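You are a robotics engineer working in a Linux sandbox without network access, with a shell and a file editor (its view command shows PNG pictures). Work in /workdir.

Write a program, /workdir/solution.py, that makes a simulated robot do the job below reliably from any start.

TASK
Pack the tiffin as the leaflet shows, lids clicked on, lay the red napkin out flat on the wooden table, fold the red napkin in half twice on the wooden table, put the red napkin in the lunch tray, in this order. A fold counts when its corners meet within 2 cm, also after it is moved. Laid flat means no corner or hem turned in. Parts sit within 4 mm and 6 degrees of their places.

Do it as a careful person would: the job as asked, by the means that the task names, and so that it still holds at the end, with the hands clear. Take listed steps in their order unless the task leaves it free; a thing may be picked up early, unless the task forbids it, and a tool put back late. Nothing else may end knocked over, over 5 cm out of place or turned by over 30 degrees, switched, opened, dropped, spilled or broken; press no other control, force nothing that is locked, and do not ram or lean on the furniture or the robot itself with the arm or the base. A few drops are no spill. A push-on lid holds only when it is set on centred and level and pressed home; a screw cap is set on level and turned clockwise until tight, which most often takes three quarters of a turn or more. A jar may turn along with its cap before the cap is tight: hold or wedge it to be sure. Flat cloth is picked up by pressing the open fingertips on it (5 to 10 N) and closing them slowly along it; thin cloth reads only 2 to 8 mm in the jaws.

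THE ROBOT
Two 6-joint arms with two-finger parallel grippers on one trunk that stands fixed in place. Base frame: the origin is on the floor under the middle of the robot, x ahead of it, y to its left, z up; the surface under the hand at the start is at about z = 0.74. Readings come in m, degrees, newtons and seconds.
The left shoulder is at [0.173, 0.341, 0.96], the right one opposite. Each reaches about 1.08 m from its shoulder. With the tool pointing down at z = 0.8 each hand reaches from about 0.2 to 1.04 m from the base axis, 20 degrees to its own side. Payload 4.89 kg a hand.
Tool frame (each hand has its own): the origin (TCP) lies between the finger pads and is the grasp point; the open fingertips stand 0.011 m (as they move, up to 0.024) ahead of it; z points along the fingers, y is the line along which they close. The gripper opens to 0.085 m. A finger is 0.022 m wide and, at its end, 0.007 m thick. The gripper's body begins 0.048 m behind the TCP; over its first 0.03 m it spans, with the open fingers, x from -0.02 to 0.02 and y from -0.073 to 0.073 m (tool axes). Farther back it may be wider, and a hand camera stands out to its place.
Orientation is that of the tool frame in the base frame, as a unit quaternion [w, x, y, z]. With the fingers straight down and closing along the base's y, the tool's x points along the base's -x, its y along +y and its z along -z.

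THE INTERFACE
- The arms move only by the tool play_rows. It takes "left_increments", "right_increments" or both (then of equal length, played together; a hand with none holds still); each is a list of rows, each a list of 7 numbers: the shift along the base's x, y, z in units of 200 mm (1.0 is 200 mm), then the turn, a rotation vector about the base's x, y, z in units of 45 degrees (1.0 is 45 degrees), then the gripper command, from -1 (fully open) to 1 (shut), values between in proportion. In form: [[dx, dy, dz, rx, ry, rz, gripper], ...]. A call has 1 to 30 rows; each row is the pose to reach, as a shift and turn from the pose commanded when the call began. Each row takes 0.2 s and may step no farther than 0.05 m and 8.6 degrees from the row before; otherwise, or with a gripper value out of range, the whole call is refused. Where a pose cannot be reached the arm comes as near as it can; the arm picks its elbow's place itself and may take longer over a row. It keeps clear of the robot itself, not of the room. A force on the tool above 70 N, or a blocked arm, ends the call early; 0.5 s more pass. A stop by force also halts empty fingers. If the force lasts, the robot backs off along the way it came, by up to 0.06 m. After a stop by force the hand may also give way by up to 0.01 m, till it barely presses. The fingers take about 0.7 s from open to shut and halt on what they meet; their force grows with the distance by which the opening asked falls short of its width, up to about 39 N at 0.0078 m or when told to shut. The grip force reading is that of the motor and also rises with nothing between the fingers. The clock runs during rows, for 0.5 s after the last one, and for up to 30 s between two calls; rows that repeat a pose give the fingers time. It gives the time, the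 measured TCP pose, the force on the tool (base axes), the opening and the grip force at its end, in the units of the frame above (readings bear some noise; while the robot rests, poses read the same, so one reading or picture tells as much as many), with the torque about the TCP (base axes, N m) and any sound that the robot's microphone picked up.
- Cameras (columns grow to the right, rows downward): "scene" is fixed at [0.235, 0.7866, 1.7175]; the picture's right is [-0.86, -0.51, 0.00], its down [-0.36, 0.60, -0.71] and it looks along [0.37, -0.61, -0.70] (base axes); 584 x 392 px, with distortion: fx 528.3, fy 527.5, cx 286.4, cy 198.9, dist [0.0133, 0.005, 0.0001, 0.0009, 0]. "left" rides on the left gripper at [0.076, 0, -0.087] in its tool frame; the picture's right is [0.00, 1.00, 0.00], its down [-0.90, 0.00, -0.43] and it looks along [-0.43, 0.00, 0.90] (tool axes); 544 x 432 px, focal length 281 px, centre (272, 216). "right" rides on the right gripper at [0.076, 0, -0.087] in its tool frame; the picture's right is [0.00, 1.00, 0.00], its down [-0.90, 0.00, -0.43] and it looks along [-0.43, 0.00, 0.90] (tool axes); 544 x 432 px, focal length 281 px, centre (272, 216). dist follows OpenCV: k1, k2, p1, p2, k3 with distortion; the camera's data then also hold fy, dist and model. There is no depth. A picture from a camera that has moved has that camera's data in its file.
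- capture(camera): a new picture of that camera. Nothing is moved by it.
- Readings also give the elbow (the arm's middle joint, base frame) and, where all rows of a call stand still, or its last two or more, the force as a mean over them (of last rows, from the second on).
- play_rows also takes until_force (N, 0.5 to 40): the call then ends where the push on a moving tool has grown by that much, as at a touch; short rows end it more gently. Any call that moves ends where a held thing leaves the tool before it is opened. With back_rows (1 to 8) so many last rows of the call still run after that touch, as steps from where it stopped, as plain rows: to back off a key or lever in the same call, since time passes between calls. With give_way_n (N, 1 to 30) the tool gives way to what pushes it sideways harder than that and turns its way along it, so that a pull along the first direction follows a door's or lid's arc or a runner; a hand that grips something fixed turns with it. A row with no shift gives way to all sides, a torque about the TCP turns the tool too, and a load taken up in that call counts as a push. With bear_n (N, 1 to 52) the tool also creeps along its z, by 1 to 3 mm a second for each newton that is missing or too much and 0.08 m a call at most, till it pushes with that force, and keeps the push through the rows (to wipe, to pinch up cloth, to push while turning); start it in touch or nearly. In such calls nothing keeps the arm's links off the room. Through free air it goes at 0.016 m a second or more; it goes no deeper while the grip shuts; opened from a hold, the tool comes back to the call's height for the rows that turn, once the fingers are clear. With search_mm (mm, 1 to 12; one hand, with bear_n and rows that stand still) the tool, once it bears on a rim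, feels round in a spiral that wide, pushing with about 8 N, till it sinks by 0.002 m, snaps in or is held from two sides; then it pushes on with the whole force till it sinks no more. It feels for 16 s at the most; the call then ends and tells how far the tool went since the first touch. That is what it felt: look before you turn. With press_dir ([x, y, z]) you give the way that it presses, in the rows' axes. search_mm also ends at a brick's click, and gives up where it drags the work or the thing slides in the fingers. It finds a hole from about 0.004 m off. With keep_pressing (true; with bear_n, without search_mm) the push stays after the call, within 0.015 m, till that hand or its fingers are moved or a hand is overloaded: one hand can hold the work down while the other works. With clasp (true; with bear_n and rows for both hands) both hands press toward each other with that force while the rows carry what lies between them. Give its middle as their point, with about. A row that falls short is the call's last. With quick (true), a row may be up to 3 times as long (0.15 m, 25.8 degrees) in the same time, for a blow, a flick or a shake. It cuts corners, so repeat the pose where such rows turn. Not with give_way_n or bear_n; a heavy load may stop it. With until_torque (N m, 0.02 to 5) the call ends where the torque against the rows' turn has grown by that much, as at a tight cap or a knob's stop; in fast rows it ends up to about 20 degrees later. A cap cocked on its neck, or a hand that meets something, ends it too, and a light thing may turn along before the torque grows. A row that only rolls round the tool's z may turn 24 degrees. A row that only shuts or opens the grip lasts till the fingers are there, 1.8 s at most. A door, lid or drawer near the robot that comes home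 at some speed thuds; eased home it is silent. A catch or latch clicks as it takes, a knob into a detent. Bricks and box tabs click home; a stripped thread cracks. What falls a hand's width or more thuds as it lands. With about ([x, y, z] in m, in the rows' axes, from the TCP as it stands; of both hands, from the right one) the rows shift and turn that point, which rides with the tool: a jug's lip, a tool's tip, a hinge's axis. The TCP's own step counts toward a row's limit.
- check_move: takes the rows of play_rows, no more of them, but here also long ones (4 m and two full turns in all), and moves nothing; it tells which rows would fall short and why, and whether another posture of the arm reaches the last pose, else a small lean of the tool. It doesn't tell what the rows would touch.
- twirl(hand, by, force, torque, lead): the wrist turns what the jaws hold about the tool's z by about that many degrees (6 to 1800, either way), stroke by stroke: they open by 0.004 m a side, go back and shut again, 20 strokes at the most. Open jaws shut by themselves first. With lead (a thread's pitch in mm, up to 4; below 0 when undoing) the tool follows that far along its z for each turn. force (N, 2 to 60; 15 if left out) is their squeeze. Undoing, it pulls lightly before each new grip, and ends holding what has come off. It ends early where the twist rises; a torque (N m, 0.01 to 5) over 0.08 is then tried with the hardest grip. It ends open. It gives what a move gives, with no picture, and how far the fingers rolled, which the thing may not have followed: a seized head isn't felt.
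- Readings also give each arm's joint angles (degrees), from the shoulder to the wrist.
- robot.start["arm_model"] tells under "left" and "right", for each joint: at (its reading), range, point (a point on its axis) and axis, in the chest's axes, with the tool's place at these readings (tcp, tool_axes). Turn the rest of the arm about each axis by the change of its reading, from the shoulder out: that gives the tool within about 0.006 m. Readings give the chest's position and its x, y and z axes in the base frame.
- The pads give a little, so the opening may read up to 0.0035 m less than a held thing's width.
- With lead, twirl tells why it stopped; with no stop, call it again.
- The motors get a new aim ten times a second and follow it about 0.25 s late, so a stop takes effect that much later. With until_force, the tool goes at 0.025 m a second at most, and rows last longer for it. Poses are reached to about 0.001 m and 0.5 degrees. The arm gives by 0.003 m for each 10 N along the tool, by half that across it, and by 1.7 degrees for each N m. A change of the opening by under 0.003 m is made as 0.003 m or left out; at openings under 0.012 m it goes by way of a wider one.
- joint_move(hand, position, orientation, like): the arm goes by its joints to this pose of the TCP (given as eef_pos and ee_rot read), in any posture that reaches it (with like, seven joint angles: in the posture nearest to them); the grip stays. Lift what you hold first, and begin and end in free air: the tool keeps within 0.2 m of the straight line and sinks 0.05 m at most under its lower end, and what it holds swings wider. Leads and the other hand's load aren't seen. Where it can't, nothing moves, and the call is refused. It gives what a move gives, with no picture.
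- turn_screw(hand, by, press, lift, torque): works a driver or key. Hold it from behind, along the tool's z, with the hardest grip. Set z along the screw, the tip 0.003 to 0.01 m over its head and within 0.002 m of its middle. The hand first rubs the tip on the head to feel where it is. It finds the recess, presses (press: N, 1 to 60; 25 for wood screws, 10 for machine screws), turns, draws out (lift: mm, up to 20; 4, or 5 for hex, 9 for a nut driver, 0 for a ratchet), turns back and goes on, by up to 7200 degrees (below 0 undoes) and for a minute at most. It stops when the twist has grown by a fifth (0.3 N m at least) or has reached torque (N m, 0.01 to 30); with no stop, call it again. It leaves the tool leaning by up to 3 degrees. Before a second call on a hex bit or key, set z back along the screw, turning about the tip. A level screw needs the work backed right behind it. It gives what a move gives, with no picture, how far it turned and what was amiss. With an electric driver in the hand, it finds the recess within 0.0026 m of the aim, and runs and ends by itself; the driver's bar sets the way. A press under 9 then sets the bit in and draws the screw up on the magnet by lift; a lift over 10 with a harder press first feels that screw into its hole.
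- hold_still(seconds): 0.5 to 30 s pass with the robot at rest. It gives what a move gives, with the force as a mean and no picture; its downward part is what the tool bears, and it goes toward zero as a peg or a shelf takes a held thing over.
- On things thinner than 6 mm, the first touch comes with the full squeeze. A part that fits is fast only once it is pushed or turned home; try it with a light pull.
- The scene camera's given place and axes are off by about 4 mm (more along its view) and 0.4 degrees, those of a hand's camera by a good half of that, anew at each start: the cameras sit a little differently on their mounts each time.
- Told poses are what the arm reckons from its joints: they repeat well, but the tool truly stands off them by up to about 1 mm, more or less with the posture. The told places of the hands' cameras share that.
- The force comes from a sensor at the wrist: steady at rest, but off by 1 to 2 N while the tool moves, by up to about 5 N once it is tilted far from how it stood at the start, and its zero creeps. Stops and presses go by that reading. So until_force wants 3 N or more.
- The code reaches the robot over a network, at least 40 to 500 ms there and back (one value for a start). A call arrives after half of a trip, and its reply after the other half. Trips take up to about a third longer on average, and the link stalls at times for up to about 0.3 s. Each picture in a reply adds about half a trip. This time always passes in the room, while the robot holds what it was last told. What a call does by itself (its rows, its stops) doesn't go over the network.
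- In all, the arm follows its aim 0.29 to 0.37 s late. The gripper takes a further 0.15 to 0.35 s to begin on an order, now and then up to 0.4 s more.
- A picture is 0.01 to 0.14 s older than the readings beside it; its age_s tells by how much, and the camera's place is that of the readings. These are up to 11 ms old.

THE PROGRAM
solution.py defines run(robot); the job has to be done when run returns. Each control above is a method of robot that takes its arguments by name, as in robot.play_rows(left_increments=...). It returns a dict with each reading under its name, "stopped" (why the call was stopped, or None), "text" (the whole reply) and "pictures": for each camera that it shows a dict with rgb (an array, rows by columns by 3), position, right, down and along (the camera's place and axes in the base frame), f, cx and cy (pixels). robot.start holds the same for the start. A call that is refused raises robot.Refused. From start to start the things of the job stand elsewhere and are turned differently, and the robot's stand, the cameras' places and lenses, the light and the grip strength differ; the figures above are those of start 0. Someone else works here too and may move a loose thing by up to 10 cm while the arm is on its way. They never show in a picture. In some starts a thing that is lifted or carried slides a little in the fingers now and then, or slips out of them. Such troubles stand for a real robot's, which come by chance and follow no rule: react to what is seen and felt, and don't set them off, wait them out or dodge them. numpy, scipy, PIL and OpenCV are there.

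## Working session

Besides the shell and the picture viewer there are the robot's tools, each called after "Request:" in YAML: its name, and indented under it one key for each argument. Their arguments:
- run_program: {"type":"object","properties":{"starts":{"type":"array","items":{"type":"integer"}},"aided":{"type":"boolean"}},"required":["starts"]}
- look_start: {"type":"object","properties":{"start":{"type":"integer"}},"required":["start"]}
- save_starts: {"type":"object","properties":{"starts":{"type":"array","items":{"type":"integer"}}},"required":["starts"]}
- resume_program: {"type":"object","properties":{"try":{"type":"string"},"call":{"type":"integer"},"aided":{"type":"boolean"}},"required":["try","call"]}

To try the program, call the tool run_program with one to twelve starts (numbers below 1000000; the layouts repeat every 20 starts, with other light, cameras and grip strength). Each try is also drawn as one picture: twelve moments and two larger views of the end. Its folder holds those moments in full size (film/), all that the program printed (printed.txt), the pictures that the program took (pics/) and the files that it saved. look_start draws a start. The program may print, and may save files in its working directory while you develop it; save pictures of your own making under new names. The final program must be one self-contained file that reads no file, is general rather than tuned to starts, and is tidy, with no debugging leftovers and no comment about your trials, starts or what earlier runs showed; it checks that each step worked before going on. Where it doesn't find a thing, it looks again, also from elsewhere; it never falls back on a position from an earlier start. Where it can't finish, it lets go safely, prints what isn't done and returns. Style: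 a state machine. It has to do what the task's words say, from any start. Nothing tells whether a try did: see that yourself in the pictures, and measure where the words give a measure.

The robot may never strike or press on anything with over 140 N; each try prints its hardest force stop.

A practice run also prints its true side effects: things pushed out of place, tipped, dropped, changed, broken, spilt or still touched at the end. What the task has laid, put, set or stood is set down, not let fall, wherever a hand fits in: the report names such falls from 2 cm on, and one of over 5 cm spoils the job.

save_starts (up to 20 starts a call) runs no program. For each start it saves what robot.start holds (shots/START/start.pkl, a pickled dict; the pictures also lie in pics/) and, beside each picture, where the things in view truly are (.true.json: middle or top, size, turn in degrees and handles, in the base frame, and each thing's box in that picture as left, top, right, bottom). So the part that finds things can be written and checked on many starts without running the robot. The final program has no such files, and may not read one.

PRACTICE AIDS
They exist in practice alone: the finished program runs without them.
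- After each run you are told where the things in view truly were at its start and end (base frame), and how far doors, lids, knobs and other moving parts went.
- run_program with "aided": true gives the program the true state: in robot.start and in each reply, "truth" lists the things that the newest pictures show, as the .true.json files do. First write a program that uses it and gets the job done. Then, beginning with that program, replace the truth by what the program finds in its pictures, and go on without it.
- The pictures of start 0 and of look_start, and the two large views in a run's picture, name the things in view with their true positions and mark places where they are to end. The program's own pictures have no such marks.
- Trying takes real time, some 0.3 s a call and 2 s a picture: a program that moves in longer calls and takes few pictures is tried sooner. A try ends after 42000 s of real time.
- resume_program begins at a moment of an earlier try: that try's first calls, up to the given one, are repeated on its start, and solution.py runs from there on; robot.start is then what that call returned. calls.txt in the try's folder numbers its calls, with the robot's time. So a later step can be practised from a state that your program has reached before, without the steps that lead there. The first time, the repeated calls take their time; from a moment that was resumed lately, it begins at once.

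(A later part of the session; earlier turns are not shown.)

```bash
cd /workdir && cat src/b_view.py src/c_rims.py
```

```text
# ---------------------------------------------------------------- pictures

class View:
    """A hand camera's picture. What the fingers hide, or lies outside it, reads as NaN."""

    def __init__(self, picture, tcp, rot, gap, mount, gains):
        self.picture, self.tcp, self.rot = picture, tcp, rot
        self.remount(mount)
        self.raw = np.array(picture['rgb'], np.float32)
        self.balanced = cv2.GaussianBlur(np.float32(np.minimum(self.raw * gains, 255 * gains.min())), (0, 0), 0.7)
        hidden = self._fingers(gap)
        self.raw[hidden] = self.balanced[hidden] = np.nan

    def remount(self, mount):
        """Corrects the told camera pose by a shift and a turn in the camera's own axes."""
        axes = np.column_stack([self.picture[key] for key in ('right', 'down', 'along')])
        self.origin = np.asarray(self.picture['position']) + axes @ mount[:3]
        self.axes = axes @ Rotation.from_rotvec(mount[3:]).as_matrix()

    def _fingers(self, gap):
        inner, tip = gap / 2 - 0.002, tip_length(gap) + 0.002
        sections = [(tip, 0.013, inner, inner + 0.011), (tip - 0.036, 0.013, inner, inner + 0.019),
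                    (tip - 0.056, 0.020, inner * 0.7, inner + 0.032), (-0.07, 0.020, 0.0, 0.075)]
        mask = np.zeros(self.raw.shape[:2], np.uint8)
        for side in (-1, 1):
            for pair in zip(sections, sections[1:]):
                box = [[x, side * y, z] for z, half, *span in pair for x in (-half, half) for y in span]
                outline = self.pixels(self.tcp + self.rot.apply(box))
                cv2.fillConvexPoly(mask, cv2.convexHull(outline.astype(np.int32)), 1)
        return mask > 0

    def pixels(self, points):
        local = (points - self.origin) @ self.axes
        depth = np.maximum(local[..., 2:], 1e-3)
        return local[..., :2] / depth * self.picture['f'] + [self.picture['cx'], self.picture['cy']]

    def on_plane(self, pixels, point, normal):
        """Where the pixels' rays meet a plane."""
        flat = (pixels - [self.picture['cx'], self.picture['cy']]) / self.picture['f']
        rays = np.column_stack([flat, np.ones(len(flat))]) @ self.axes.T
        return self.origin + rays * ((point - self.origin) @ normal / (rays @ normal))[:, None]

    def colours(self, points, raw=False):
        pixels = self.pixels(points).astype(np.float32).reshape(-1, points.shape[-2], 2)
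        rgb = cv2.remap(self.raw if raw else self.balanced, pixels, None, cv2.INTER_LINEAR, borderValue=(np.nan,) * 3)
        return rgb.reshape(points.shape)


class Camera:
    """What is learnt about a hand camera: how it sits on its mount, and its colour cast."""
    WOOD = np.array([1.0, 0.82, 0.62])

    def __init__(self):
        self.mount = np.zeros(6)
        self.wood_sum = self.WOOD.copy()

    def view(self, picture, tcp, rot, gap):
        colours = np.asarray(picture['rgb'], float)[::3, ::3].reshape(-1, 3)
        r, g, b = colours.T
        wood = colours[(r > 120) & (r < 245) & (g > 0.68 * r) & (g < r) & (b > 0.35 * r) & (b < 0.85 * g)]
        if len(wood):
            self.wood_sum += len(wood) * np.median(wood / wood[:, :1], 0)
        gains = self.WOOD / self.wood_sum
        return View(picture, tcp, rot, gap, self.mount, gains / gains[1])


def plan_grid(centre, half, step):
    """A level square of points; its rows run along x and its columns along y."""
    ticks = np.arange(-half, half + step / 2, step)
    return centre + np.stack(np.meshgrid(ticks, ticks, 0.0, indexing='ij'), -1)[:, :, 0]


def grey(rgb):
    return rgb.mean(-1)


def white(rgb):
    return rgb.min(-1)


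def blue(rgb):
    return rgb[..., 2]


def yellow(rgb):
    return np.minimum(rgb[..., 0], rgb[..., 1]) - rgb[..., 2]


def lemon(rgb):
    """Above zero for yellows, below for wood and browns."""
    return 2.5 * rgb[..., 1] - 1.5 * rgb[..., 0] - rgb[..., 2]


def orange(rgb):
    return rgb[..., 0] - rgb[..., 1]


def cyan(rgb):
    return np.minimum(rgb[..., 1], rgb[..., 2]) - rgb[..., 0]


def navy(rgb):
    return rgb[..., 2] - np.maximum(rgb[..., 0], rgb[..., 1]) - np.abs(rgb[..., 0] - rgb[..., 1])


def patch_corners(grid, mask):
    """The corners of the rectangle round the largest patch of a plan mask; None if there is none."""
    mask = ndimage.binary_opening(mask, np.ones((2, 2)))
    labels, count = ndimage.label(ndimage.binary_dilation(mask))
    if not count:
        return None
    largest = mask & (labels == np.bincount(labels[mask]).argmax())
    return cv2.boxPoints(cv2.minAreaRect(grid[largest][:, :2].astype(np.float32))).astype(float)


def depth_inside(corners, point):
    """How far a point lies inside an outline; below zero outside it."""
    return cv2.pointPolygonTest(np.float32(corners)[:, :2].copy(), (float(point[0]), float(point[1])), True)


# ---------------------------------------------------------------- finding the tiffin's parts

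@dataclass
class Disc:
    """Where a round part is: the middle of its rim and the way its axis points."""
    centre: np.ndarray
    axis: np.ndarray

    @property
    def tilt(self):
        return float(np.degrees(np.arccos(min(self.axis[2], 1.0))))

    def spokes(self, count):
        angles = np.linspace(0, 2 * np.pi, count, endpoint=False)
        return swing(UP, self.axis).apply(np.column_stack([np.cos(angles), np.sin(angles), 0 * angles]))

    def numbers(self):
        return np.r_[self.centre, self.axis[:2] / self.axis[2]]

    @staticmethod
    def of(numbers):
        return Disc(np.array(numbers[:3]), unit([numbers[3], numbers[4], 1.0]))


def bright_line(channel):
    return lambda inside, on, outside: channel(on) - (channel(inside) + channel(outside)) / 2


def bright_face(channel):
    return lambda inside, on, outside: channel(inside) - channel(outside)


def any_border(inside, on, outside):
    return np.abs(inside - outside).max(-1)


@dataclass(frozen=True)
class Circle:
    """A round edge of a part."""
    radius: float
    edge: Callable      # how much the colours inside, on and outside it look like this edge
    width: float = 0.0  # how far to each side those colours are taken, at the least


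@dataclass(frozen=True)
class Part:
    name: str
    radius: float       # of its rim
    height: float       # of that rim over the part's foot
    circles: tuple      # the edges that are traced
    cue: Callable       # what the rim looks like from afar
    suits: Callable     # whether the colours at fractions of the radius are this part's
    lean: float         # the greatest tilt that is looked for


STEEL_RIM = (Circle(0.0518, any_border), Circle(0.0494, any_border))
TIN = Part('bottom tin', 0.0507, 0.046, STEEL_RIM, bright_line(white),
           lambda band: band(orange, 0, 0.8, 75) < 32 and band(navy, 0, 0.5, 95) < 30, 12)
TUB = Part('mayo tub', 0.0205, 0.028, (Circle(0.02045, bright_line(yellow), 0.0022),), bright_line(yellow),
           lambda band: band(lemon, 0.95, 1.05) > 15 and band(lemon, 0, 0.6) > -15, 30)
TUB_LID = Part('tub lid', 0.0255, 0.012, (Circle(0.0256, bright_face(white)),), bright_face(white),
               lambda band: band(white, 0, 0.85, 5) > max(100, 0.6 * band(grey, 0, 0.85, 80))
               and band(lemon, 0, 0.9, 70) < 15, 30)
RING = Part('cooling ring', 0.047, 0.019, (Circle(0.0469, bright_face(cyan), 0.0015),), bright_face(cyan),
            lambda band: band(cyan, 0.7, 0.95, 75) > 40, 18)
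SUNK_RING = Part('cooling ring', 0.046, 0.019, (Circle(0.0453, bright_face(blue)),), bright_face(blue),
                 lambda band: band(cyan, 0.7, 0.95, 75) > 20, 6)
CUTLET_TIN = Part('cutlet tin', 0.0507, 0.050, STEEL_RIM, bright_line(white),
                  lambda band: band(orange, 0, 0.8, 75) > 32, 12)
LID = Part('tiffin lid', 0.052, 0.0085, (Circle(0.052, any_border),), any_border,
           lambda band: band(navy, 0, 0.5, 90) > 30, 12)
EDGE_CONTRAST = 6.0


def pixel_size(view, point):
    return length(view.origin - point) / view.picture['f']


def colours_suit(view, part, disc):
    def band(channel, inner, outer, percentile=50):
        radii = part.radius * np.sqrt(np.linspace(inner ** 2, outer ** 2, 6))
        values = channel(view.colours(disc.centre + radii[:, None, None] * disc.spokes(24)))
        return np.nanpercentile(values, percentile) if np.isfinite(values).any() else np.nan
    return bool(part.suits(band))


def likely_places(view, part, around, reach, most=4):
    """Spots within reach of a point that have rim-like edges all round them, the best first."""
    step = 0.002
    grid = plan_grid(around, reach + part.radius + 0.01, step)
    slack = cv2.getStructuringElement(cv2.MORPH_ELLIPSE, (3, 3))
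    plan, width = view.colours(grid), max(0.0022, 1.8 * pixel_size(view, around))

    def shifted(image, offset):
        matrix = np.float32([[1, 0, -offset[1] / step], [0, 1, -offset[0] / step]])
        return cv2.warpAffine(image, matrix, grid.shape[:2], borderMode=cv2.BORDER_REPLICATE)

    votes = 0
    for spoke in Disc(around, UP).spokes(32):
        strength = part.cue(shifted(plan, -width * spoke), plan, shifted(plan, width * spoke))
        vote = np.nan_to_num(np.clip(strength / (3 * EDGE_CONTRAST), 0, 1), nan=0.25).astype(np.float32)
        votes = votes + shifted(cv2.dilate(vote, slack), part.radius * spoke) / 32
    votes = cv2.GaussianBlur(votes, (0, 0), 0.7) * (np.linalg.norm(grid - around, axis=-1) <= reach)
    peaks = (votes == ndimage.maximum_filter(votes, 11)) & (votes > 0.3)
    places = (Disc(place, UP) for place in grid[peaks][np.argsort(-votes[peaks])])
    return [place for place in places if colours_suit(view, part, place)][:most]


def outline(view, circle, disc, count):
    """Points on an edge, and steps of one pixel across it."""
    spokes = disc.spokes(count)
    points = disc.centre + circle.radius * spokes
    pixels_per_mm = np.linalg.norm(view.pixels(points + 0.001 * spokes) - view.pixels(points), axis=-1)
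    return points, 0.001 * spokes / pixels_per_mm[:, None]


def edge_strength(view, circle, points, across):
    across = across * np.maximum(1.3, circle.width / np.linalg.norm(across, axis=-1, keepdims=True))
    return circle.edge(view.colours(points - across), view.colours(points), view.colours(points + across))


def around_pose(guess, slack, step, lean, heights=(0.0,)):
    """Shifts and tilts of a guess."""
    centres = np.vstack([plan_grid(guess.centre + z * UP, slack, step).reshape(-1, 3) for z in heights])
    return centres, [guess.axis] + [turn(toward(way), tilt).apply(guess.axis) for tilt in np.arange(6, lean + 1, 6)
                                    for way in np.arange(0, 360, 60 if tilt < 10 else 30)]


def likely_poses(views, part, centres, axes):
    """For each axis the middle that puts the part's outline best on edges; the best of these first."""
    scored, middle = [], centres.mean(0)
    for axis in axes:
        strengths = []
        for view, circle in itertools.product(views, part.circles):
            points, across = outline(view, circle, Disc(middle, axis), 32)
            strengths.append(edge_strength(view, circle, (centres - middle)[:, None] + points, across))
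        votes = np.tanh(np.nan_to_num(np.hstack(strengths), nan=EDGE_CONTRAST) / (3 * EDGE_CONTRAST))
        scores = votes.mean(-1) - 0.05 * length(axis - axes[0])
        scored.append((scores.max(), Disc(centres[scores.argmax()], axis)))
    return [disc for _, disc in sorted(scored, key=lambda entry: -entry[0])]


def trace(view, part, disc):
    """The edges next to the part's outline: their pixels and radii, and at how many points they were sought."""
    offsets = np.linspace(-3, 3, 41)
    pixels, radii, sought = [], [], 0
    for circle in part.circles:
        points, across = outline(view, circle, disc, 60)
        probes = points[:, None] + offsets[:, None] * across[:, None]
        strength = edge_strength(view, circle, probes, across[:, None])
        seen = np.isfinite(strength).all(-1)
        strength = ndimage.gaussian_filter1d(np.nan_to_num(strength), 3, mode='nearest')
        peaks = (strength == ndimage.maximum_filter1d(strength, 9)) & (strength > EDGE_CONTRAST) & (np.abs(offsets) < 2.6)
        good = seen & peaks.any(-1)
        pixels.append(view.pixels(probes[good, np.where(peaks, np.abs(offsets), np.inf)[good].argmin(-1)]))
        radii += [circle.radius] * good.sum()
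        sought += max(seen.sum(), 0.55 * len(seen))
    return np.vstack(pixels), np.array(radii), sought


def misses(view, disc, traced):
    """By how many pixels the traced edges miss the outline of a part in this pose."""
    pixels, radii, _ = traced
    spokes = view.on_plane(pixels, disc.centre, disc.axis) - disc.centre
    lengths = np.linalg.norm(spokes, axis=-1)
    on_outline = view.pixels(disc.centre + spokes * (radii / lengths)[:, None])
    return np.sign(lengths - radii) * np.linalg.norm(pixels - on_outline, axis=-1)


def agreement(views, part, disc):
    """The share of the part's outline that lies on edges, in the view where that is least."""
    traces = [(view, trace(view, part, disc)) for view in views]
    return float(min(np.sum(np.abs(misses(view, disc, traced)) < 0.9) / traced[2] for view, traced in traces))


def softened(errors):
    """Errors in pixels, weighed so that stray edges count for little."""
    return errors / np.sqrt(0.2 + 0.3 * errors ** 2)


def fit_pose(views, part, disc, prior=None, spread=(1, 1, 0.01, 1, 1)):
    """Fits the part's outline in all views. Gives its pose and how well the views agree with it."""
    expected = (prior or disc).numbers()
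    for _ in range(3):
        traces = [(view, trace(view, part, disc)) for view in views]

        def errors(numbers):
            found = [softened(misses(view, Disc.of(numbers), traced)) for view, traced in traces]
            return np.concatenate(found + [(numbers - expected) / spread])

        disc = Disc.of(least_squares(errors, disc.numbers(), x_scale=[1, 1, 1, 30, 30], max_nfev=10).x)
    return disc, agreement(views, part, disc)


def best_fit(views, part, tries, spread, prior=None):
    """Fits from the likeliest of the middles and axes to try, and keeps the fit that agrees best."""
    fits = [fit_pose(views, part, disc, prior, spread) for disc in likely_poses(views, part, *tries)[:4]]
    return next(fit for fit in fits if fit[1] > max(share for _, share in fits) - 0.05)


def spot(view, part, around, reach):
    """The part's pose as one picture shows it within reach of a point, and how well it fits; or None and zero."""
    best, best_share = None, 0.0
    for place in likely_places(view, part, around, reach):
        tries = around_pose(place, 0.005, max(0.001, pixel_size(view, around) * 0.8), part.lean)
        disc, share = best_fit([view], part, tries, (1, 1, 0.003, 0.1, 0.1))
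        if share > max(best_share, 0.55) and disc.tilt < part.lean + 10 and colours_suit(view, part, disc):
            best, best_share = disc, share
    return best, best_share


def fit_mount(views, part, discs):
    """How the camera sits on the hand, from pictures of one part on the board taken from several sides."""
    spread = np.array([0.003] * 3 + [0.003] * 3)
    numbers = np.r_[np.zeros(6), np.mean([disc.numbers() for disc in discs], 0)]
    for _ in range(3):
        traces = [(view, trace(view, part, disc)) for view, disc in zip(views, discs)]

        def errors(trial):
            for view in views:
                view.remount(trial[:6])
            found = [softened(misses(view, Disc.of(trial[6:]), traced)) / 2 for view, traced in traces]
            return np.concatenate(found + [trial[:6] / spread, [(trial[8] - BOARD - part.height) / 0.0005]])

        if not numbers[:6].any():
            # Where the views disagree about the part's middle gives a first guess at the camera's shift.
            rows = np.vstack([np.hstack([-view.axes, np.eye(3)[:, :2]]) for view in views])
            seen = np.concatenate([disc.centre - (BOARD + part.height) * UP for disc in discs])
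            numbers[[0, 1, 2, 6, 7]], numbers[8] = np.linalg.lstsq(rows, seen, rcond=None)[0], BOARD + part.height
        numbers = least_squares(errors, numbers, x_scale=[1] * 9 + [30, 30]).x
        errors(numbers)
        discs = [Disc.of(numbers[6:])] * len(views)
    return numbers[:6], discs[0]
```

```bash
cd /workdir && cat src/f_sheet.py src/g_cloth.py; cat dev/x.py dev/build.sh dev/sum.py dev/fo.py; cat dev/hook.py
```

```text
# ---------------------------------------------------------------- finding the napkin, the tray and the table's edge

SIDE = 0.35
CLOTH_TOP = TABLE + 0.003
TRAY_RIM = TABLE + 0.018
PLAN_STEP = 0.0012
AHEAD, LEFTWARD, BACK = toward(0), toward(90), toward(180)


@dataclass
class Sheet:
    """The napkin as it is seen from above."""
    grid: np.ndarray
    colours: np.ndarray     # at the points of that grid
    outline: np.ndarray
    corners: np.ndarray     # of the four straight sides that fit the outline: far left, far right, near right, near left

    @property
    def centre(self):
        return self.corners.mean(0)

    @property
    def share(self):
        """Its area as a share of the whole napkin's."""
        return cv2.contourArea(np.float32(self.outline[:, :2])) / SIDE ** 2

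    @property
    def sides(self):
        """The lengths of its far, right, near and left side."""
        return np.linalg.norm(np.roll(self.corners, -1, 0) - self.corners, axis=-1)

    @property
    def skew(self):
        """By how much the diagonal from the far left is longer than the other."""
        return length(self.corners[0] - self.corners[2]) - length(self.corners[1] - self.corners[3])

    @property
    def dents(self):
        """By how much the outline falls short of each corner."""
        return np.array([max(0.0, -depth_inside(self.outline, corner)) for corner in self.corners])

    def measures(self, long, wide, leeway):
        """Whether it fills a rectangle of about this size."""
        misses = min(np.abs(self.sides - np.roll([long, wide] * 2, shift)).max() for shift in (0, 1))
        return misses < leeway and abs(self.share * SIDE ** 2 - long * wide) < 0.4 * leeway * (long + wide)

    def tip(self, way):
        """The point of the outline that lies farthest one way."""
        return self.outline[np.argmax(self.outline @ way)]

    def pointing(self, tip):
        """The heading in which a tip of the outline points."""
        distances = np.linalg.norm(self.outline - tip, axis=-1)
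        return heading(tip - self.outline[(distances > 0.01) & (distances < 0.045)].mean(0))


def mosaic(views, grid):
    """The colours at a grid's points, each from the view that looks down on it most steeply."""
    colours = np.array([view.colours(grid, raw=True) for view in views])
    slants = np.array([np.linalg.norm(grid - view.origin, axis=-1) / (view.origin[2] - TABLE) for view in views])
    best = np.where(np.isnan(colours[..., 0]), np.inf, slants).argmin(0)
    return np.take_along_axis(colours, best[None, ..., None], 0)[0]


def red_checks(colours):
    r, g, b = np.moveaxis(colours, -1, 0)
    return ndimage.binary_opening((r - g > 0.33 * r) & (np.abs(g - b) < 0.4 * (r - g)) & (r > 50), np.ones((3, 3)))


def largest_patch(mask):
    labels, count = ndimage.label(mask)
    return labels == np.bincount(labels[mask]).argmax() if count else mask


def cloth_mask(colours):
    """Where a plan shows the napkin: its red checks, grown out to the border with the table."""
    r, g, b = np.moveaxis(colours, -1, 0)
    red = red_checks(colours)
    red &= largest_patch(ndimage.distance_transform_edt(~red) * PLAN_STEP < 0.025)
    if red.sum() * PLAN_STEP ** 2 < 0.002:
        return None
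    away = ndimage.distance_transform_edt(~red) * PLAN_STEP
    core = ndimage.distance_transform_edt(away < 0.02) * PLAN_STEP > 0.022
    kinds = np.select([core, (away > 0.04) | np.isnan(r)], [cv2.GC_FGD, cv2.GC_BGD], cv2.GC_PR_BGD).astype(np.uint8)
    tints = np.nan_to_num(np.stack([50 + 3 * (g - b), 100 + 0.4 * (r - g), 0.2 * g], -1)).clip(0, 255).astype(np.uint8)
    cv2.grabCut(tints, kinds, None, None, None, 4, cv2.GC_INIT_WITH_MASK)
    return largest_patch(ndimage.binary_opening(np.isin(kinds, (cv2.GC_FGD, cv2.GC_PR_FGD)), np.ones((3, 3))))


def fit_corners(outline):
    """The corners of four straight sides that fit an outline, clockwise from the far left."""
    corners = cv2.boxPoints(cv2.minAreaRect(np.float32(outline))).astype(float)
    corners = corners[np.argsort([(90 - heading(corner - corners.mean(0))) % 360 for corner in corners])]
    for reach in (0.05, 0.012):
        normals, offsets = [], []
        for start, end in zip(corners, np.roll(corners, -1, 0)):
            way = unit(end - start)
            along, across = (outline - (start + end) / 2) @ way, (outline - start) @ [-way[1], way[0]]
            near = outline[(np.abs(along) < 0.42 * length(end - start)) & (np.abs(across) < reach)]
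            line = cv2.fitLine(np.float32(np.vstack([near, start, end]) * 1000), cv2.DIST_L1, 0, 0.01, 0.001).ravel()
            normals.append([-line[1], line[0]])
            offsets.append(normals[-1] @ line[2:] / 1000)
        corners = np.array([np.linalg.lstsq([normals[side - 1], normals[side]], [offsets[side - 1], offsets[side]],
                                            rcond=None)[0] for side in range(4)], float)
    return corners


def find_sheet(views, around, edge):
    """As much of the napkin as lies beyond the table's edge and within 0.3 m of a point; None if there is none."""
    grid = plan_grid(around, 0.3, PLAN_STEP)
    colours = mosaic(views, grid)
    mask = cloth_mask(np.where(grid[..., :1] > edge, colours, np.nan))
    if mask is None:
        return None
    columns, rows = cv2.findContours(mask.astype(np.uint8), cv2.RETR_EXTERNAL, cv2.CHAIN_APPROX_NONE)[0][0][:, 0].T
    outline = grid[rows, columns]
    return Sheet(grid, colours, outline, np.array([at(corner, CLOTH_TOP) for corner in fit_corners(outline[:, :2])]))


def still_there(sheet, view, point):
    """Whether a close picture shows the napkin round a point as it was seen before."""
    slack, half = round(0.009 / PLAN_STEP), round(0.06 / PLAN_STEP)
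    row, column = np.clip(np.round((point - sheet.grid[0, 0])[:2] / PLAN_STEP).astype(int),
                          half + slack, len(sheet.grid) - half - slack)
    now = orange(view.colours(sheet.grid[row - half:row + half, column - half:column + half], raw=True))
    half += slack
    before = orange(sheet.colours[row - half:row + half, column - half:column + half])
    likeness = cv2.matchTemplate(np.nan_to_num(before), np.nan_to_num(now), cv2.TM_CCOEFF_NORMED,
                                 mask=np.float32(np.isfinite(now)))
    print('  likeness', round(float(np.nan_to_num(likeness).max()), 2), (np.array(np.unravel_index(np.nan_to_num(likeness).argmax(), likeness.shape)) - slack) * 1.2)  #DBG
    return np.nan_to_num(likeness).max() > 0.6


def teal(colours):
    r, g, b = np.moveaxis(colours, -1, 0)
    return (g > 1.35 * r) & (b > 1.35 * r) & (b < 1.5 * g) & (g > 30)


def wooden(colours):
    r, g, b = np.moveaxis(colours, -1, 0)
    return (r > g) & (g > 0.68 * r) & (b < 0.87 * g)


def find_tray(view):
    """The corners of as much of the tray as a view shows; None if it shows none."""
    grid = plan_grid(at(view.tcp, TRAY_RIM), 0.45, 0.002)
    corners = patch_corners(grid, teal(view.colours(grid)))
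    return None if corners is None else np.array([at(corner, TRAY_RIM) for corner in corners])


def tray_shift(views, corners):
    """How far the tray has moved from these corners, by views in which it is partly hidden."""
    step, reach = 0.003, 40
    grid = plan_grid(corners.mean(0), 0.3, step)
    plans = [view.colours(grid) for view in views]
    votes = sum(1.0 * teal(plan) - wooden(plan) for plan in plans)
    shape = [[depth_inside(corners, point) > 0 for point in row] for row in grid[reach:-reach, reach:-reach]]
    scores = cv2.matchTemplate(np.float32(votes), np.float32(shape), cv2.TM_CCORR)
    return at(min(np.argwhere(scores > scores.max() - 20) - reach, key=length), 0) * step


def find_wood(view, point, way, reach, half_width):
    """Where bare wood begins on a line through a point; None if the view shows no such border within reach."""
    line = point + np.arange(-reach, reach, 0.001)[:, None] * way
    grid = line[:, None] + np.linspace(-half_width, half_width, 80)[:, None] * np.cross(UP, way)
    r, g, b = np.moveaxis(view.colours(grid, raw=True), -1, 0)
    warmth = (g - b) / (g + 10)
    rise = ndimage.gaussian_filter1d(np.percentile(np.nan_to_num(warmth[6:] - warmth[:-6]), 35, axis=1), 2)
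    return line[3 + rise.argmax()] if rise.max() > 0.045 else None


# ---------------------------------------------------------------- handling cloth

CLEAR = 0.91    # the TCP's height for moves across the table
AJAR = 0.014    # an opening at which the fingers press on cloth without catching it
OUTWARD = {LEFT: 1, RIGHT: -1}


def tips_at(point, yaw, gap, lean=0.0, roll=0.0, height=0.0):
    """The pose with the fingertips round a point, at a height over the table.

    The wrist leans to the camera's side, and rolls toward the finger on the tool's +y side.
    """
    rot = turn(toward(yaw), -roll) * turn(toward(yaw - 90), lean) * down(yaw)
    lowest = TABLE + 0.001 + 0.011 * np.sin(np.radians(abs(lean)))
    return Pose(at(point, lowest + height) - rot.apply([0, 0, tip_length(gap)]), rot, gap)


def side_by_side(points, tilt, height=0.0, gap=0.0, lean=12.0):
    """The poses of both hands on a hem that runs from right to left.

    The wrists tilt away from the robot or, below zero, toward it, and one of them leans to the left.
    Hands that are close together turn their cameras outside; otherwise the left one keeps it away from the tiffin.
    """
    yaw = heading(points[LEFT] - points[RIGHT])
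    if length(points[LEFT] - points[RIGHT]) < 0.7 * SIDE:
        return {LEFT: tips_at(points[LEFT], yaw - 180, gap, lean, tilt, height),
                RIGHT: tips_at(points[RIGHT], yaw, gap, -3, -tilt, height + 0.001)}
    return {LEFT: tips_at(points[LEFT], yaw, gap, -min(lean, 0), -tilt, height),
            RIGHT: tips_at(points[RIGHT], yaw, gap, -max(lean, 0), -tilt, height)}


def shifted(poses, shift):
    return {hand: pose.shifted(shift) for hand, pose in poses.items()}


def moved(points, shift):
    return {hand: point + shift for hand, point in points.items()}


class ClothHands:
    """Presses, drags, pinches and releases cloth with one hand or both."""

    def __init__(self, rig):
        self.rig = rig
        self.doubted = None     # where the napkin lay when it last seemed to have moved

    def hover(self, poses, sheet):
        """Goes to just above the poses and makes sure that the napkin still lies as it was seen."""
        self.rig.travel(shifted(poses, 0.03 * UP), CLEAR)
        if self.doubted is not None and length(sheet.centre - self.doubted) < 0.004:
            return
        hand = min(poses)
        if not still_there(sheet, self.rig.look(hand), poses[hand].pos):
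            self.doubted = sheet.centre
            raise Trouble('the napkin is no longer where it was')

    def bear_on(self, poses, force):
        """Lowers the fingertips until they are felt to bear on the cloth."""
        rig = self.rig
        rig.move(shifted(poses, 0.006 * UP), step=0.01)
        idle = {hand: rig.force(hand)[2] for hand in poses}
        for _ in range(4):
            heights = {hand: rig.pos(hand)[2] for hand in poses}
            rig.press(poses, force, rows=6)
            if all(rig.force(hand)[2] > 0.65 * force + 0.35 * idle[hand] or rig.pos(hand)[2] > heights[hand] - 0.0003 for hand in poses):
                return
        raise Trouble('the fingertips find nothing to bear on')

    def rub(self, goals, force, **pace):
        """Moves the hands or their fingers while they keep bearing on the cloth."""
        for _ in range(4):
            if not self.rig.play(goals, bear_n=force, press_dir=[0, 0, -1], **pace):
                return
        raise Trouble('the fingertips cannot move along the table')

    def slide(self, shifts, force, angle=0.0):
        """Slides and turns the cloth under the fingertips."""
        aims = self.rig.aims
        self.rub({hand: Pose(aims[hand].pos + at(shift, 0), turn(UP, angle) * aims[hand].rot, aims[hand].gap)
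                  for hand, shift in shifts.items()}, force, step=0.008, rows=1 + int(abs(angle) / 4))

    def gather(self, inward, force, gap, rows):
        """Opens or closes the fingers along the cloth. Each hand follows on its inward way, so that one finger stays put."""
        aims = self.rig.aims
        self.rub({hand: aims[hand].shifted(way * (aims[hand].gap - max(gap, 0.005)) / 2).opened(gap)
                  for hand, way in inward.items()}, force, rows=rows, hold=2)

    def pinch(self, inward, force):
        """Gathers a pleat between the fingers."""
        self.gather(inward, force, AJAR, 11)
        self.gather(inward, force, 0.0, 1)
        self.shut(inward)

    def shut(self, hands):
        """Waits until the fingers have shut on the cloth."""
        for _ in range(4):
            gaps = {hand: self.rig.gap(hand) for hand in hands}
            self.rig.grip(hands, 0.0, rows=3)
            if all(self.rig.gap(hand) > gap - 0.0005 for hand, gap in gaps.items()):
                return

    def unpinch(self, inward, force, gap):
        """Opens the fingers along the cloth, which draws the pinched pleat flat."""
        self.gather(inward, force, AJAR, 1)
        self.gather(inward, force, gap, 7)
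        self.withdraw(inward)

    def holds(self, hand):
        return self.rig.aims[hand].gap == 0 and 0.0008 < self.rig.gap(hand) < AJAR

    def carry(self, poses, step=0.015):
        """Moves the hands that hold the cloth, and makes sure that they still do."""
        self.rig.move(poses, step, within=0.012)
        if not all(map(self.holds, poses)):
            raise Trouble('the napkin is not in the fingers')

    def withdraw(self, hands, away=0.06 * UP):
        self.rig.move({hand: self.rig.aims[hand].shifted(away) for hand in hands}, step=0.015, within=0.03)

    def release(self, hands, gap, away=0.06 * UP):
        self.rig.grip(hands, gap)
        self.withdraw(hands, away)


def setup(i):
    K.update(peek=1, limit=dict(SPREAD=1, SHAKE_OUT=3, DRAW_TO_EDGE=8, SQUARE_UP=3, FOLD=3, PUT_IN_TRAY=2, INSPECT=25))
#!/bin/bash
# build.sh [run file]: development build;  build.sh final: clean build
cd /workdir
if [ "$1" = final ]; then cat src/*.py | grep -v '#DBG' > solution.py; else cat src/*.py dev/hook.py $1 > solution.py; fi
python3 -m py_compile solution.py && wc -l solution.py; date
"""sum.py run: one line per start: state and what was true after it"""
import sys, re, glob
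AB = dict(SPREAD='sp', SHAKE_OUT='sh', SQUARE_UP='sq', DRAW_TO_EDGE='d', FOLD='F', TURN_ROUND='T', TURN_HALF='T', TURN_QUARTER='Q', PUT_IN_TRAY='P', CHECK_TRAY='C')
for d in sorted(glob.glob(f'/workdir/runs/{sys.argv[1]}_*'), key=lambda d: int(d.split('start')[1])):
    out = []
    for l in open(d + '/log.txt'):
        if l.startswith(' K'): out.append(l[3:].strip())
        if l.startswith(' STATE'):
            s = l.split()[1]
            if l.split()[2] in '15' and s not in ('INSPECT', 'PUT_PART', 'CLICK_LID', 'STAND_TIN', 'FIND_TRAY'): out.append(AB.get(s, s))
        elif l.startswith(' SEEN'):
            m = re.search(r'(DIAG|PAIRS|SPREAD) ([-\d ]+) pic', l)
            if m: out.append('(' + m[2].replace(' ', ',') + ')')
        elif l.startswith('While') and (not out or out[-1][:1] != '!'): out.append('!' + l.split(':')[1].strip()[-22:].replace(' ', '_'))
    print(d.split('start')[1], ' '.join(out).replace(' (', '('))
"""fo.py run [n]: u of bottom / top corners through the folds"""
import sys, re, glob
for d in sorted(glob.glob(f'/workdir/runs/{sys.argv[1]}_*'), key=lambda d: int(d.split('start')[1])):
    log = open(d + '/log.txt').read()
    print(d.split('start')[1], re.search(r' K (.*)', log)[1].replace("'", '') if ' K ' in log else '')
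    for k, part in enumerate(log.split(' STATE FOLD')[1:]):
        part = part.split(' STATE')[0]; out = []
        for m in re.finditer(r'PEEK (\S+) (\S+,\S+) (\S+) (\S+) (\S+) top (\d+)', part):
            c = [list(map(int, m[i].split(','))) for i in range(2, 6)]
            b, t = ((0, 1), (3, 2)) if k == 0 else ((1, 2), (0, 3))
            if m[1] == 'under': out.append('oh ' + ' '.join(f'{c[i][0]},{c[i][2]}' for i in t) + ' |')
            elif m[1] in ('land', 'off'): out.append(f'{m[1]} {c[b[0]][0]}/{c[b[1]][0]} T ' + ' '.join(f'{c[i][0]},{c[i][2]}' for i in t) + (f' top {m[6]}' if m[1] == 'off' else ''))
            else: out.append(f'{c[b[0]][0]}/{c[b[1]][0]}')
        print('   ', ' '.join(out))


# ---- development hooks
import pickle, builtins
np.set_printoptions(precision=1, suppress=True, linewidth=200)
_log = open('log.txt', 'w'); _n = [0]; _truth = {}
def print(*a):
    builtins.print(*a, file=_log, flush=True)
    if str(a[0])[:1] != ' ': builtins.print(*a)
def _tr(r):
    t = r.get('truth') or []
    if isinstance(t, dict): t = t.get('things', t)
    _truth.update({x['name']: x for x in t})
def keep(rig, hand, reply):
    _n[0] += 1; _tr(reply); c = rig.cameras[hand]
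    pickle.dump(dict(reply, mount=c.mount, wood_sum=c.wood_sum, state={k: v for k, v in rig.readings.items() if k not in ('pictures', 'arm_model')}), open(f'cap_{_n[0]:03d}.pkl', 'wb'))
    print(f'  pic {_n[0]} {hand}')
def played(rig, goals, options):
    l = rig.readings; _tr(l)
    for h in goals:
        print(f"      t={l['time_s']} {h[0]} p={l[h+'_eef_pos']} e={(rig.pos(h)-goals[h].pos)*1000} F={l[h+'_contact_force']} g={l[h+'_finger_gap']}/{l[h+'_finger_force']}", {k: v for k, v in options.items() if k != 'press_dir'} or '', l.get('heard', ''), (l['stopped'] or '')[10:85], 'REACH' if 'out of reach' in l['text'] else '')
_N = {'bottom tin': ('bottom tiffin tin', .023), 'mayo tub': ('mini mayo tub', .014), 'tub lid': ('white tub lid', .0052), 'cooling ring': ('cooling ring', .0085), 'cutlet tin': ('cutlet tin', .025), 'tiffin lid': ('tiffin lid', -.009)}
def report(rig, tag, part, disc, share):
    n, h = _N[part.name]; t = _truth.get(n)
    print(f'  {tag} {part.name} {disc.centre*1000} tilt {disc.tilt:.1f} share {share:.2f}', f"ERR {(disc.centre-h*disc.axis-t['centre'])*1000} truetilt {t['tilt']}" if t else '')
K = {}
def _corners(n):
    t = _truth.get('red napkin')
    if not t or 'own_corners' not in t: return ''
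    c = np.array(t['own_corners']); o = ((c - at(n.spot(0), TABLE)) * 1000).round().astype(int)
    d = np.linalg.norm(c[:, None] - c[None], axis=-1) * 1000
    return ' '.join(f'{x},{y},{z}' for x, y, z in o) + f" top {round(t['top_z']*1000-740)} open {t['lies_open']}" + (f' SPREAD {d.max():.0f}' if d.max() < 100 else f' PAIRS {d[0,3]:.0f} {d[1,2]:.0f}' if d[0, 3] < 80 else f' DIAG {d[0,2]-d[1,3]:.0f}')
def seen(n):
    s = n.sheet; o = ((s.corners - n.spot(0)) * 1000).round().astype(int)
    print(' SEEN', ' '.join(f'{x},{y}' for x, y, z in o), f'share {s.share:.3f} skew {s.skew*1000:.0f} sides', (s.sides * 1000).round(), 'dents', (s.dents * 1000).round(), '| TRUE', _corners(n), 'pic', _n[0], 'call', _calls[0])
    im = np.nan_to_num(s.colours).clip(0, 255).astype(np.uint8)[:, :, ::-1].copy()
    px = lambda p: np.round((np.array(p) - s.grid[0, 0])[:, 1::-1] / PLAN_STEP).astype(np.int32)
    cv2.polylines(im, [px(s.outline)], True, (0, 160, 0)); cv2.polylines(im, [px(s.corners)], True, (255, 0, 0))
    for p in px(_truth.get('red napkin', {}).get('own_corners', np.zeros((0, 3)))): cv2.circle(im, tuple(map(int, p)), 2, (0, 0, 0), -1)
    cv2.imwrite(f'sheet_{_n[0]:03d}.png', im[::-1, ::-1])
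def peek(n, tag, hands):
    if not K.get('peek'): return
    for h in hands: n.rig.look(h)
    if not hands: _tr(n.rig.robot.capture(camera='scene'))
    print(' PEEK', tag, _corners(n), 'gaps', n.rig.gap(LEFT), n.rig.gap(RIGHT), 'pic', _n[0], 'call', _calls[0])
_calls = [0]
def counted(robot):
    for name in ('play_rows', 'capture', 'check_move'):
        def wrap(f):
            def g(**k): _calls[0] += 1; return f(**k)
            return g
        setattr(robot, name, wrap(getattr(robot, name)))
def which(robot): return {0.2115: 3, 0.3585: 64, 0.0306: 69, 0.2701: 39, 0.3058: 23, -0.1702: 33, -0.0284: 8, 0.5448: 5, 0.4197: 17, 0.1765: 35, 0.0581: 26, 0.1958: 27, 0.1079: 21, 0.2096: 9, 0.0339: 2, 0.135: 70, 0.4273: 90, 0.093: 11, 0.5177: 25, 0.2513: 13, 0.0393: 6, -0.0524: 14, 0.367: 19, 0.1769: 130, 0.0385: 65, 0.1119: 29, 0.2447: 30, -0.1339: 49, 0.3687: 24, -0.0639: 36, 0.3896: 41, 0.1422: 7, 0.235: 0, 0.1196: 150, 0.3465: 31, 0.3197: 44, 0.3795: 22, 0.1325: 20, 0.466: 110, 0.1327: 10, 0.4542: 18, 0.1878: 15, 0.1576: 32, 0.3656: 45, 0.2177: 37, 0.3796: 12, 0.2148: 16, 0.1229: 50, 0.0981: 4, 0.1634: 38, 0.2137: 61, -0.1028: 1, 0.1874: 28, 0.4662: 34}.get(round(float(robot.start['pictures']['scene']['position'][0]), 4))
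def begin(job, robot):
    counted(robot); _tr(robot.start); setup(which(robot))
    if not K.get('napkin_only'): return State.SURVEY
    job.survey(); job.calibrate()
    while not job.tiffin.stand_tin(): pass
    job.tiffin.packed = [LID]
    return State.FIND_TRAY
def stop_here(job, state, visits):
    print(' STATE', state.name, len(job.tiffin.packed), job.rig.readings['time_s'], 'call', _calls[0])
    if state is State.FIND_TRAY: print(' MOUNT', job.rig.cameras[LEFT].mount.round(5).tolist())
    if visits > K.get('limit', {}).get(state.name, 99): print('STOPPED', state.name); return True
```

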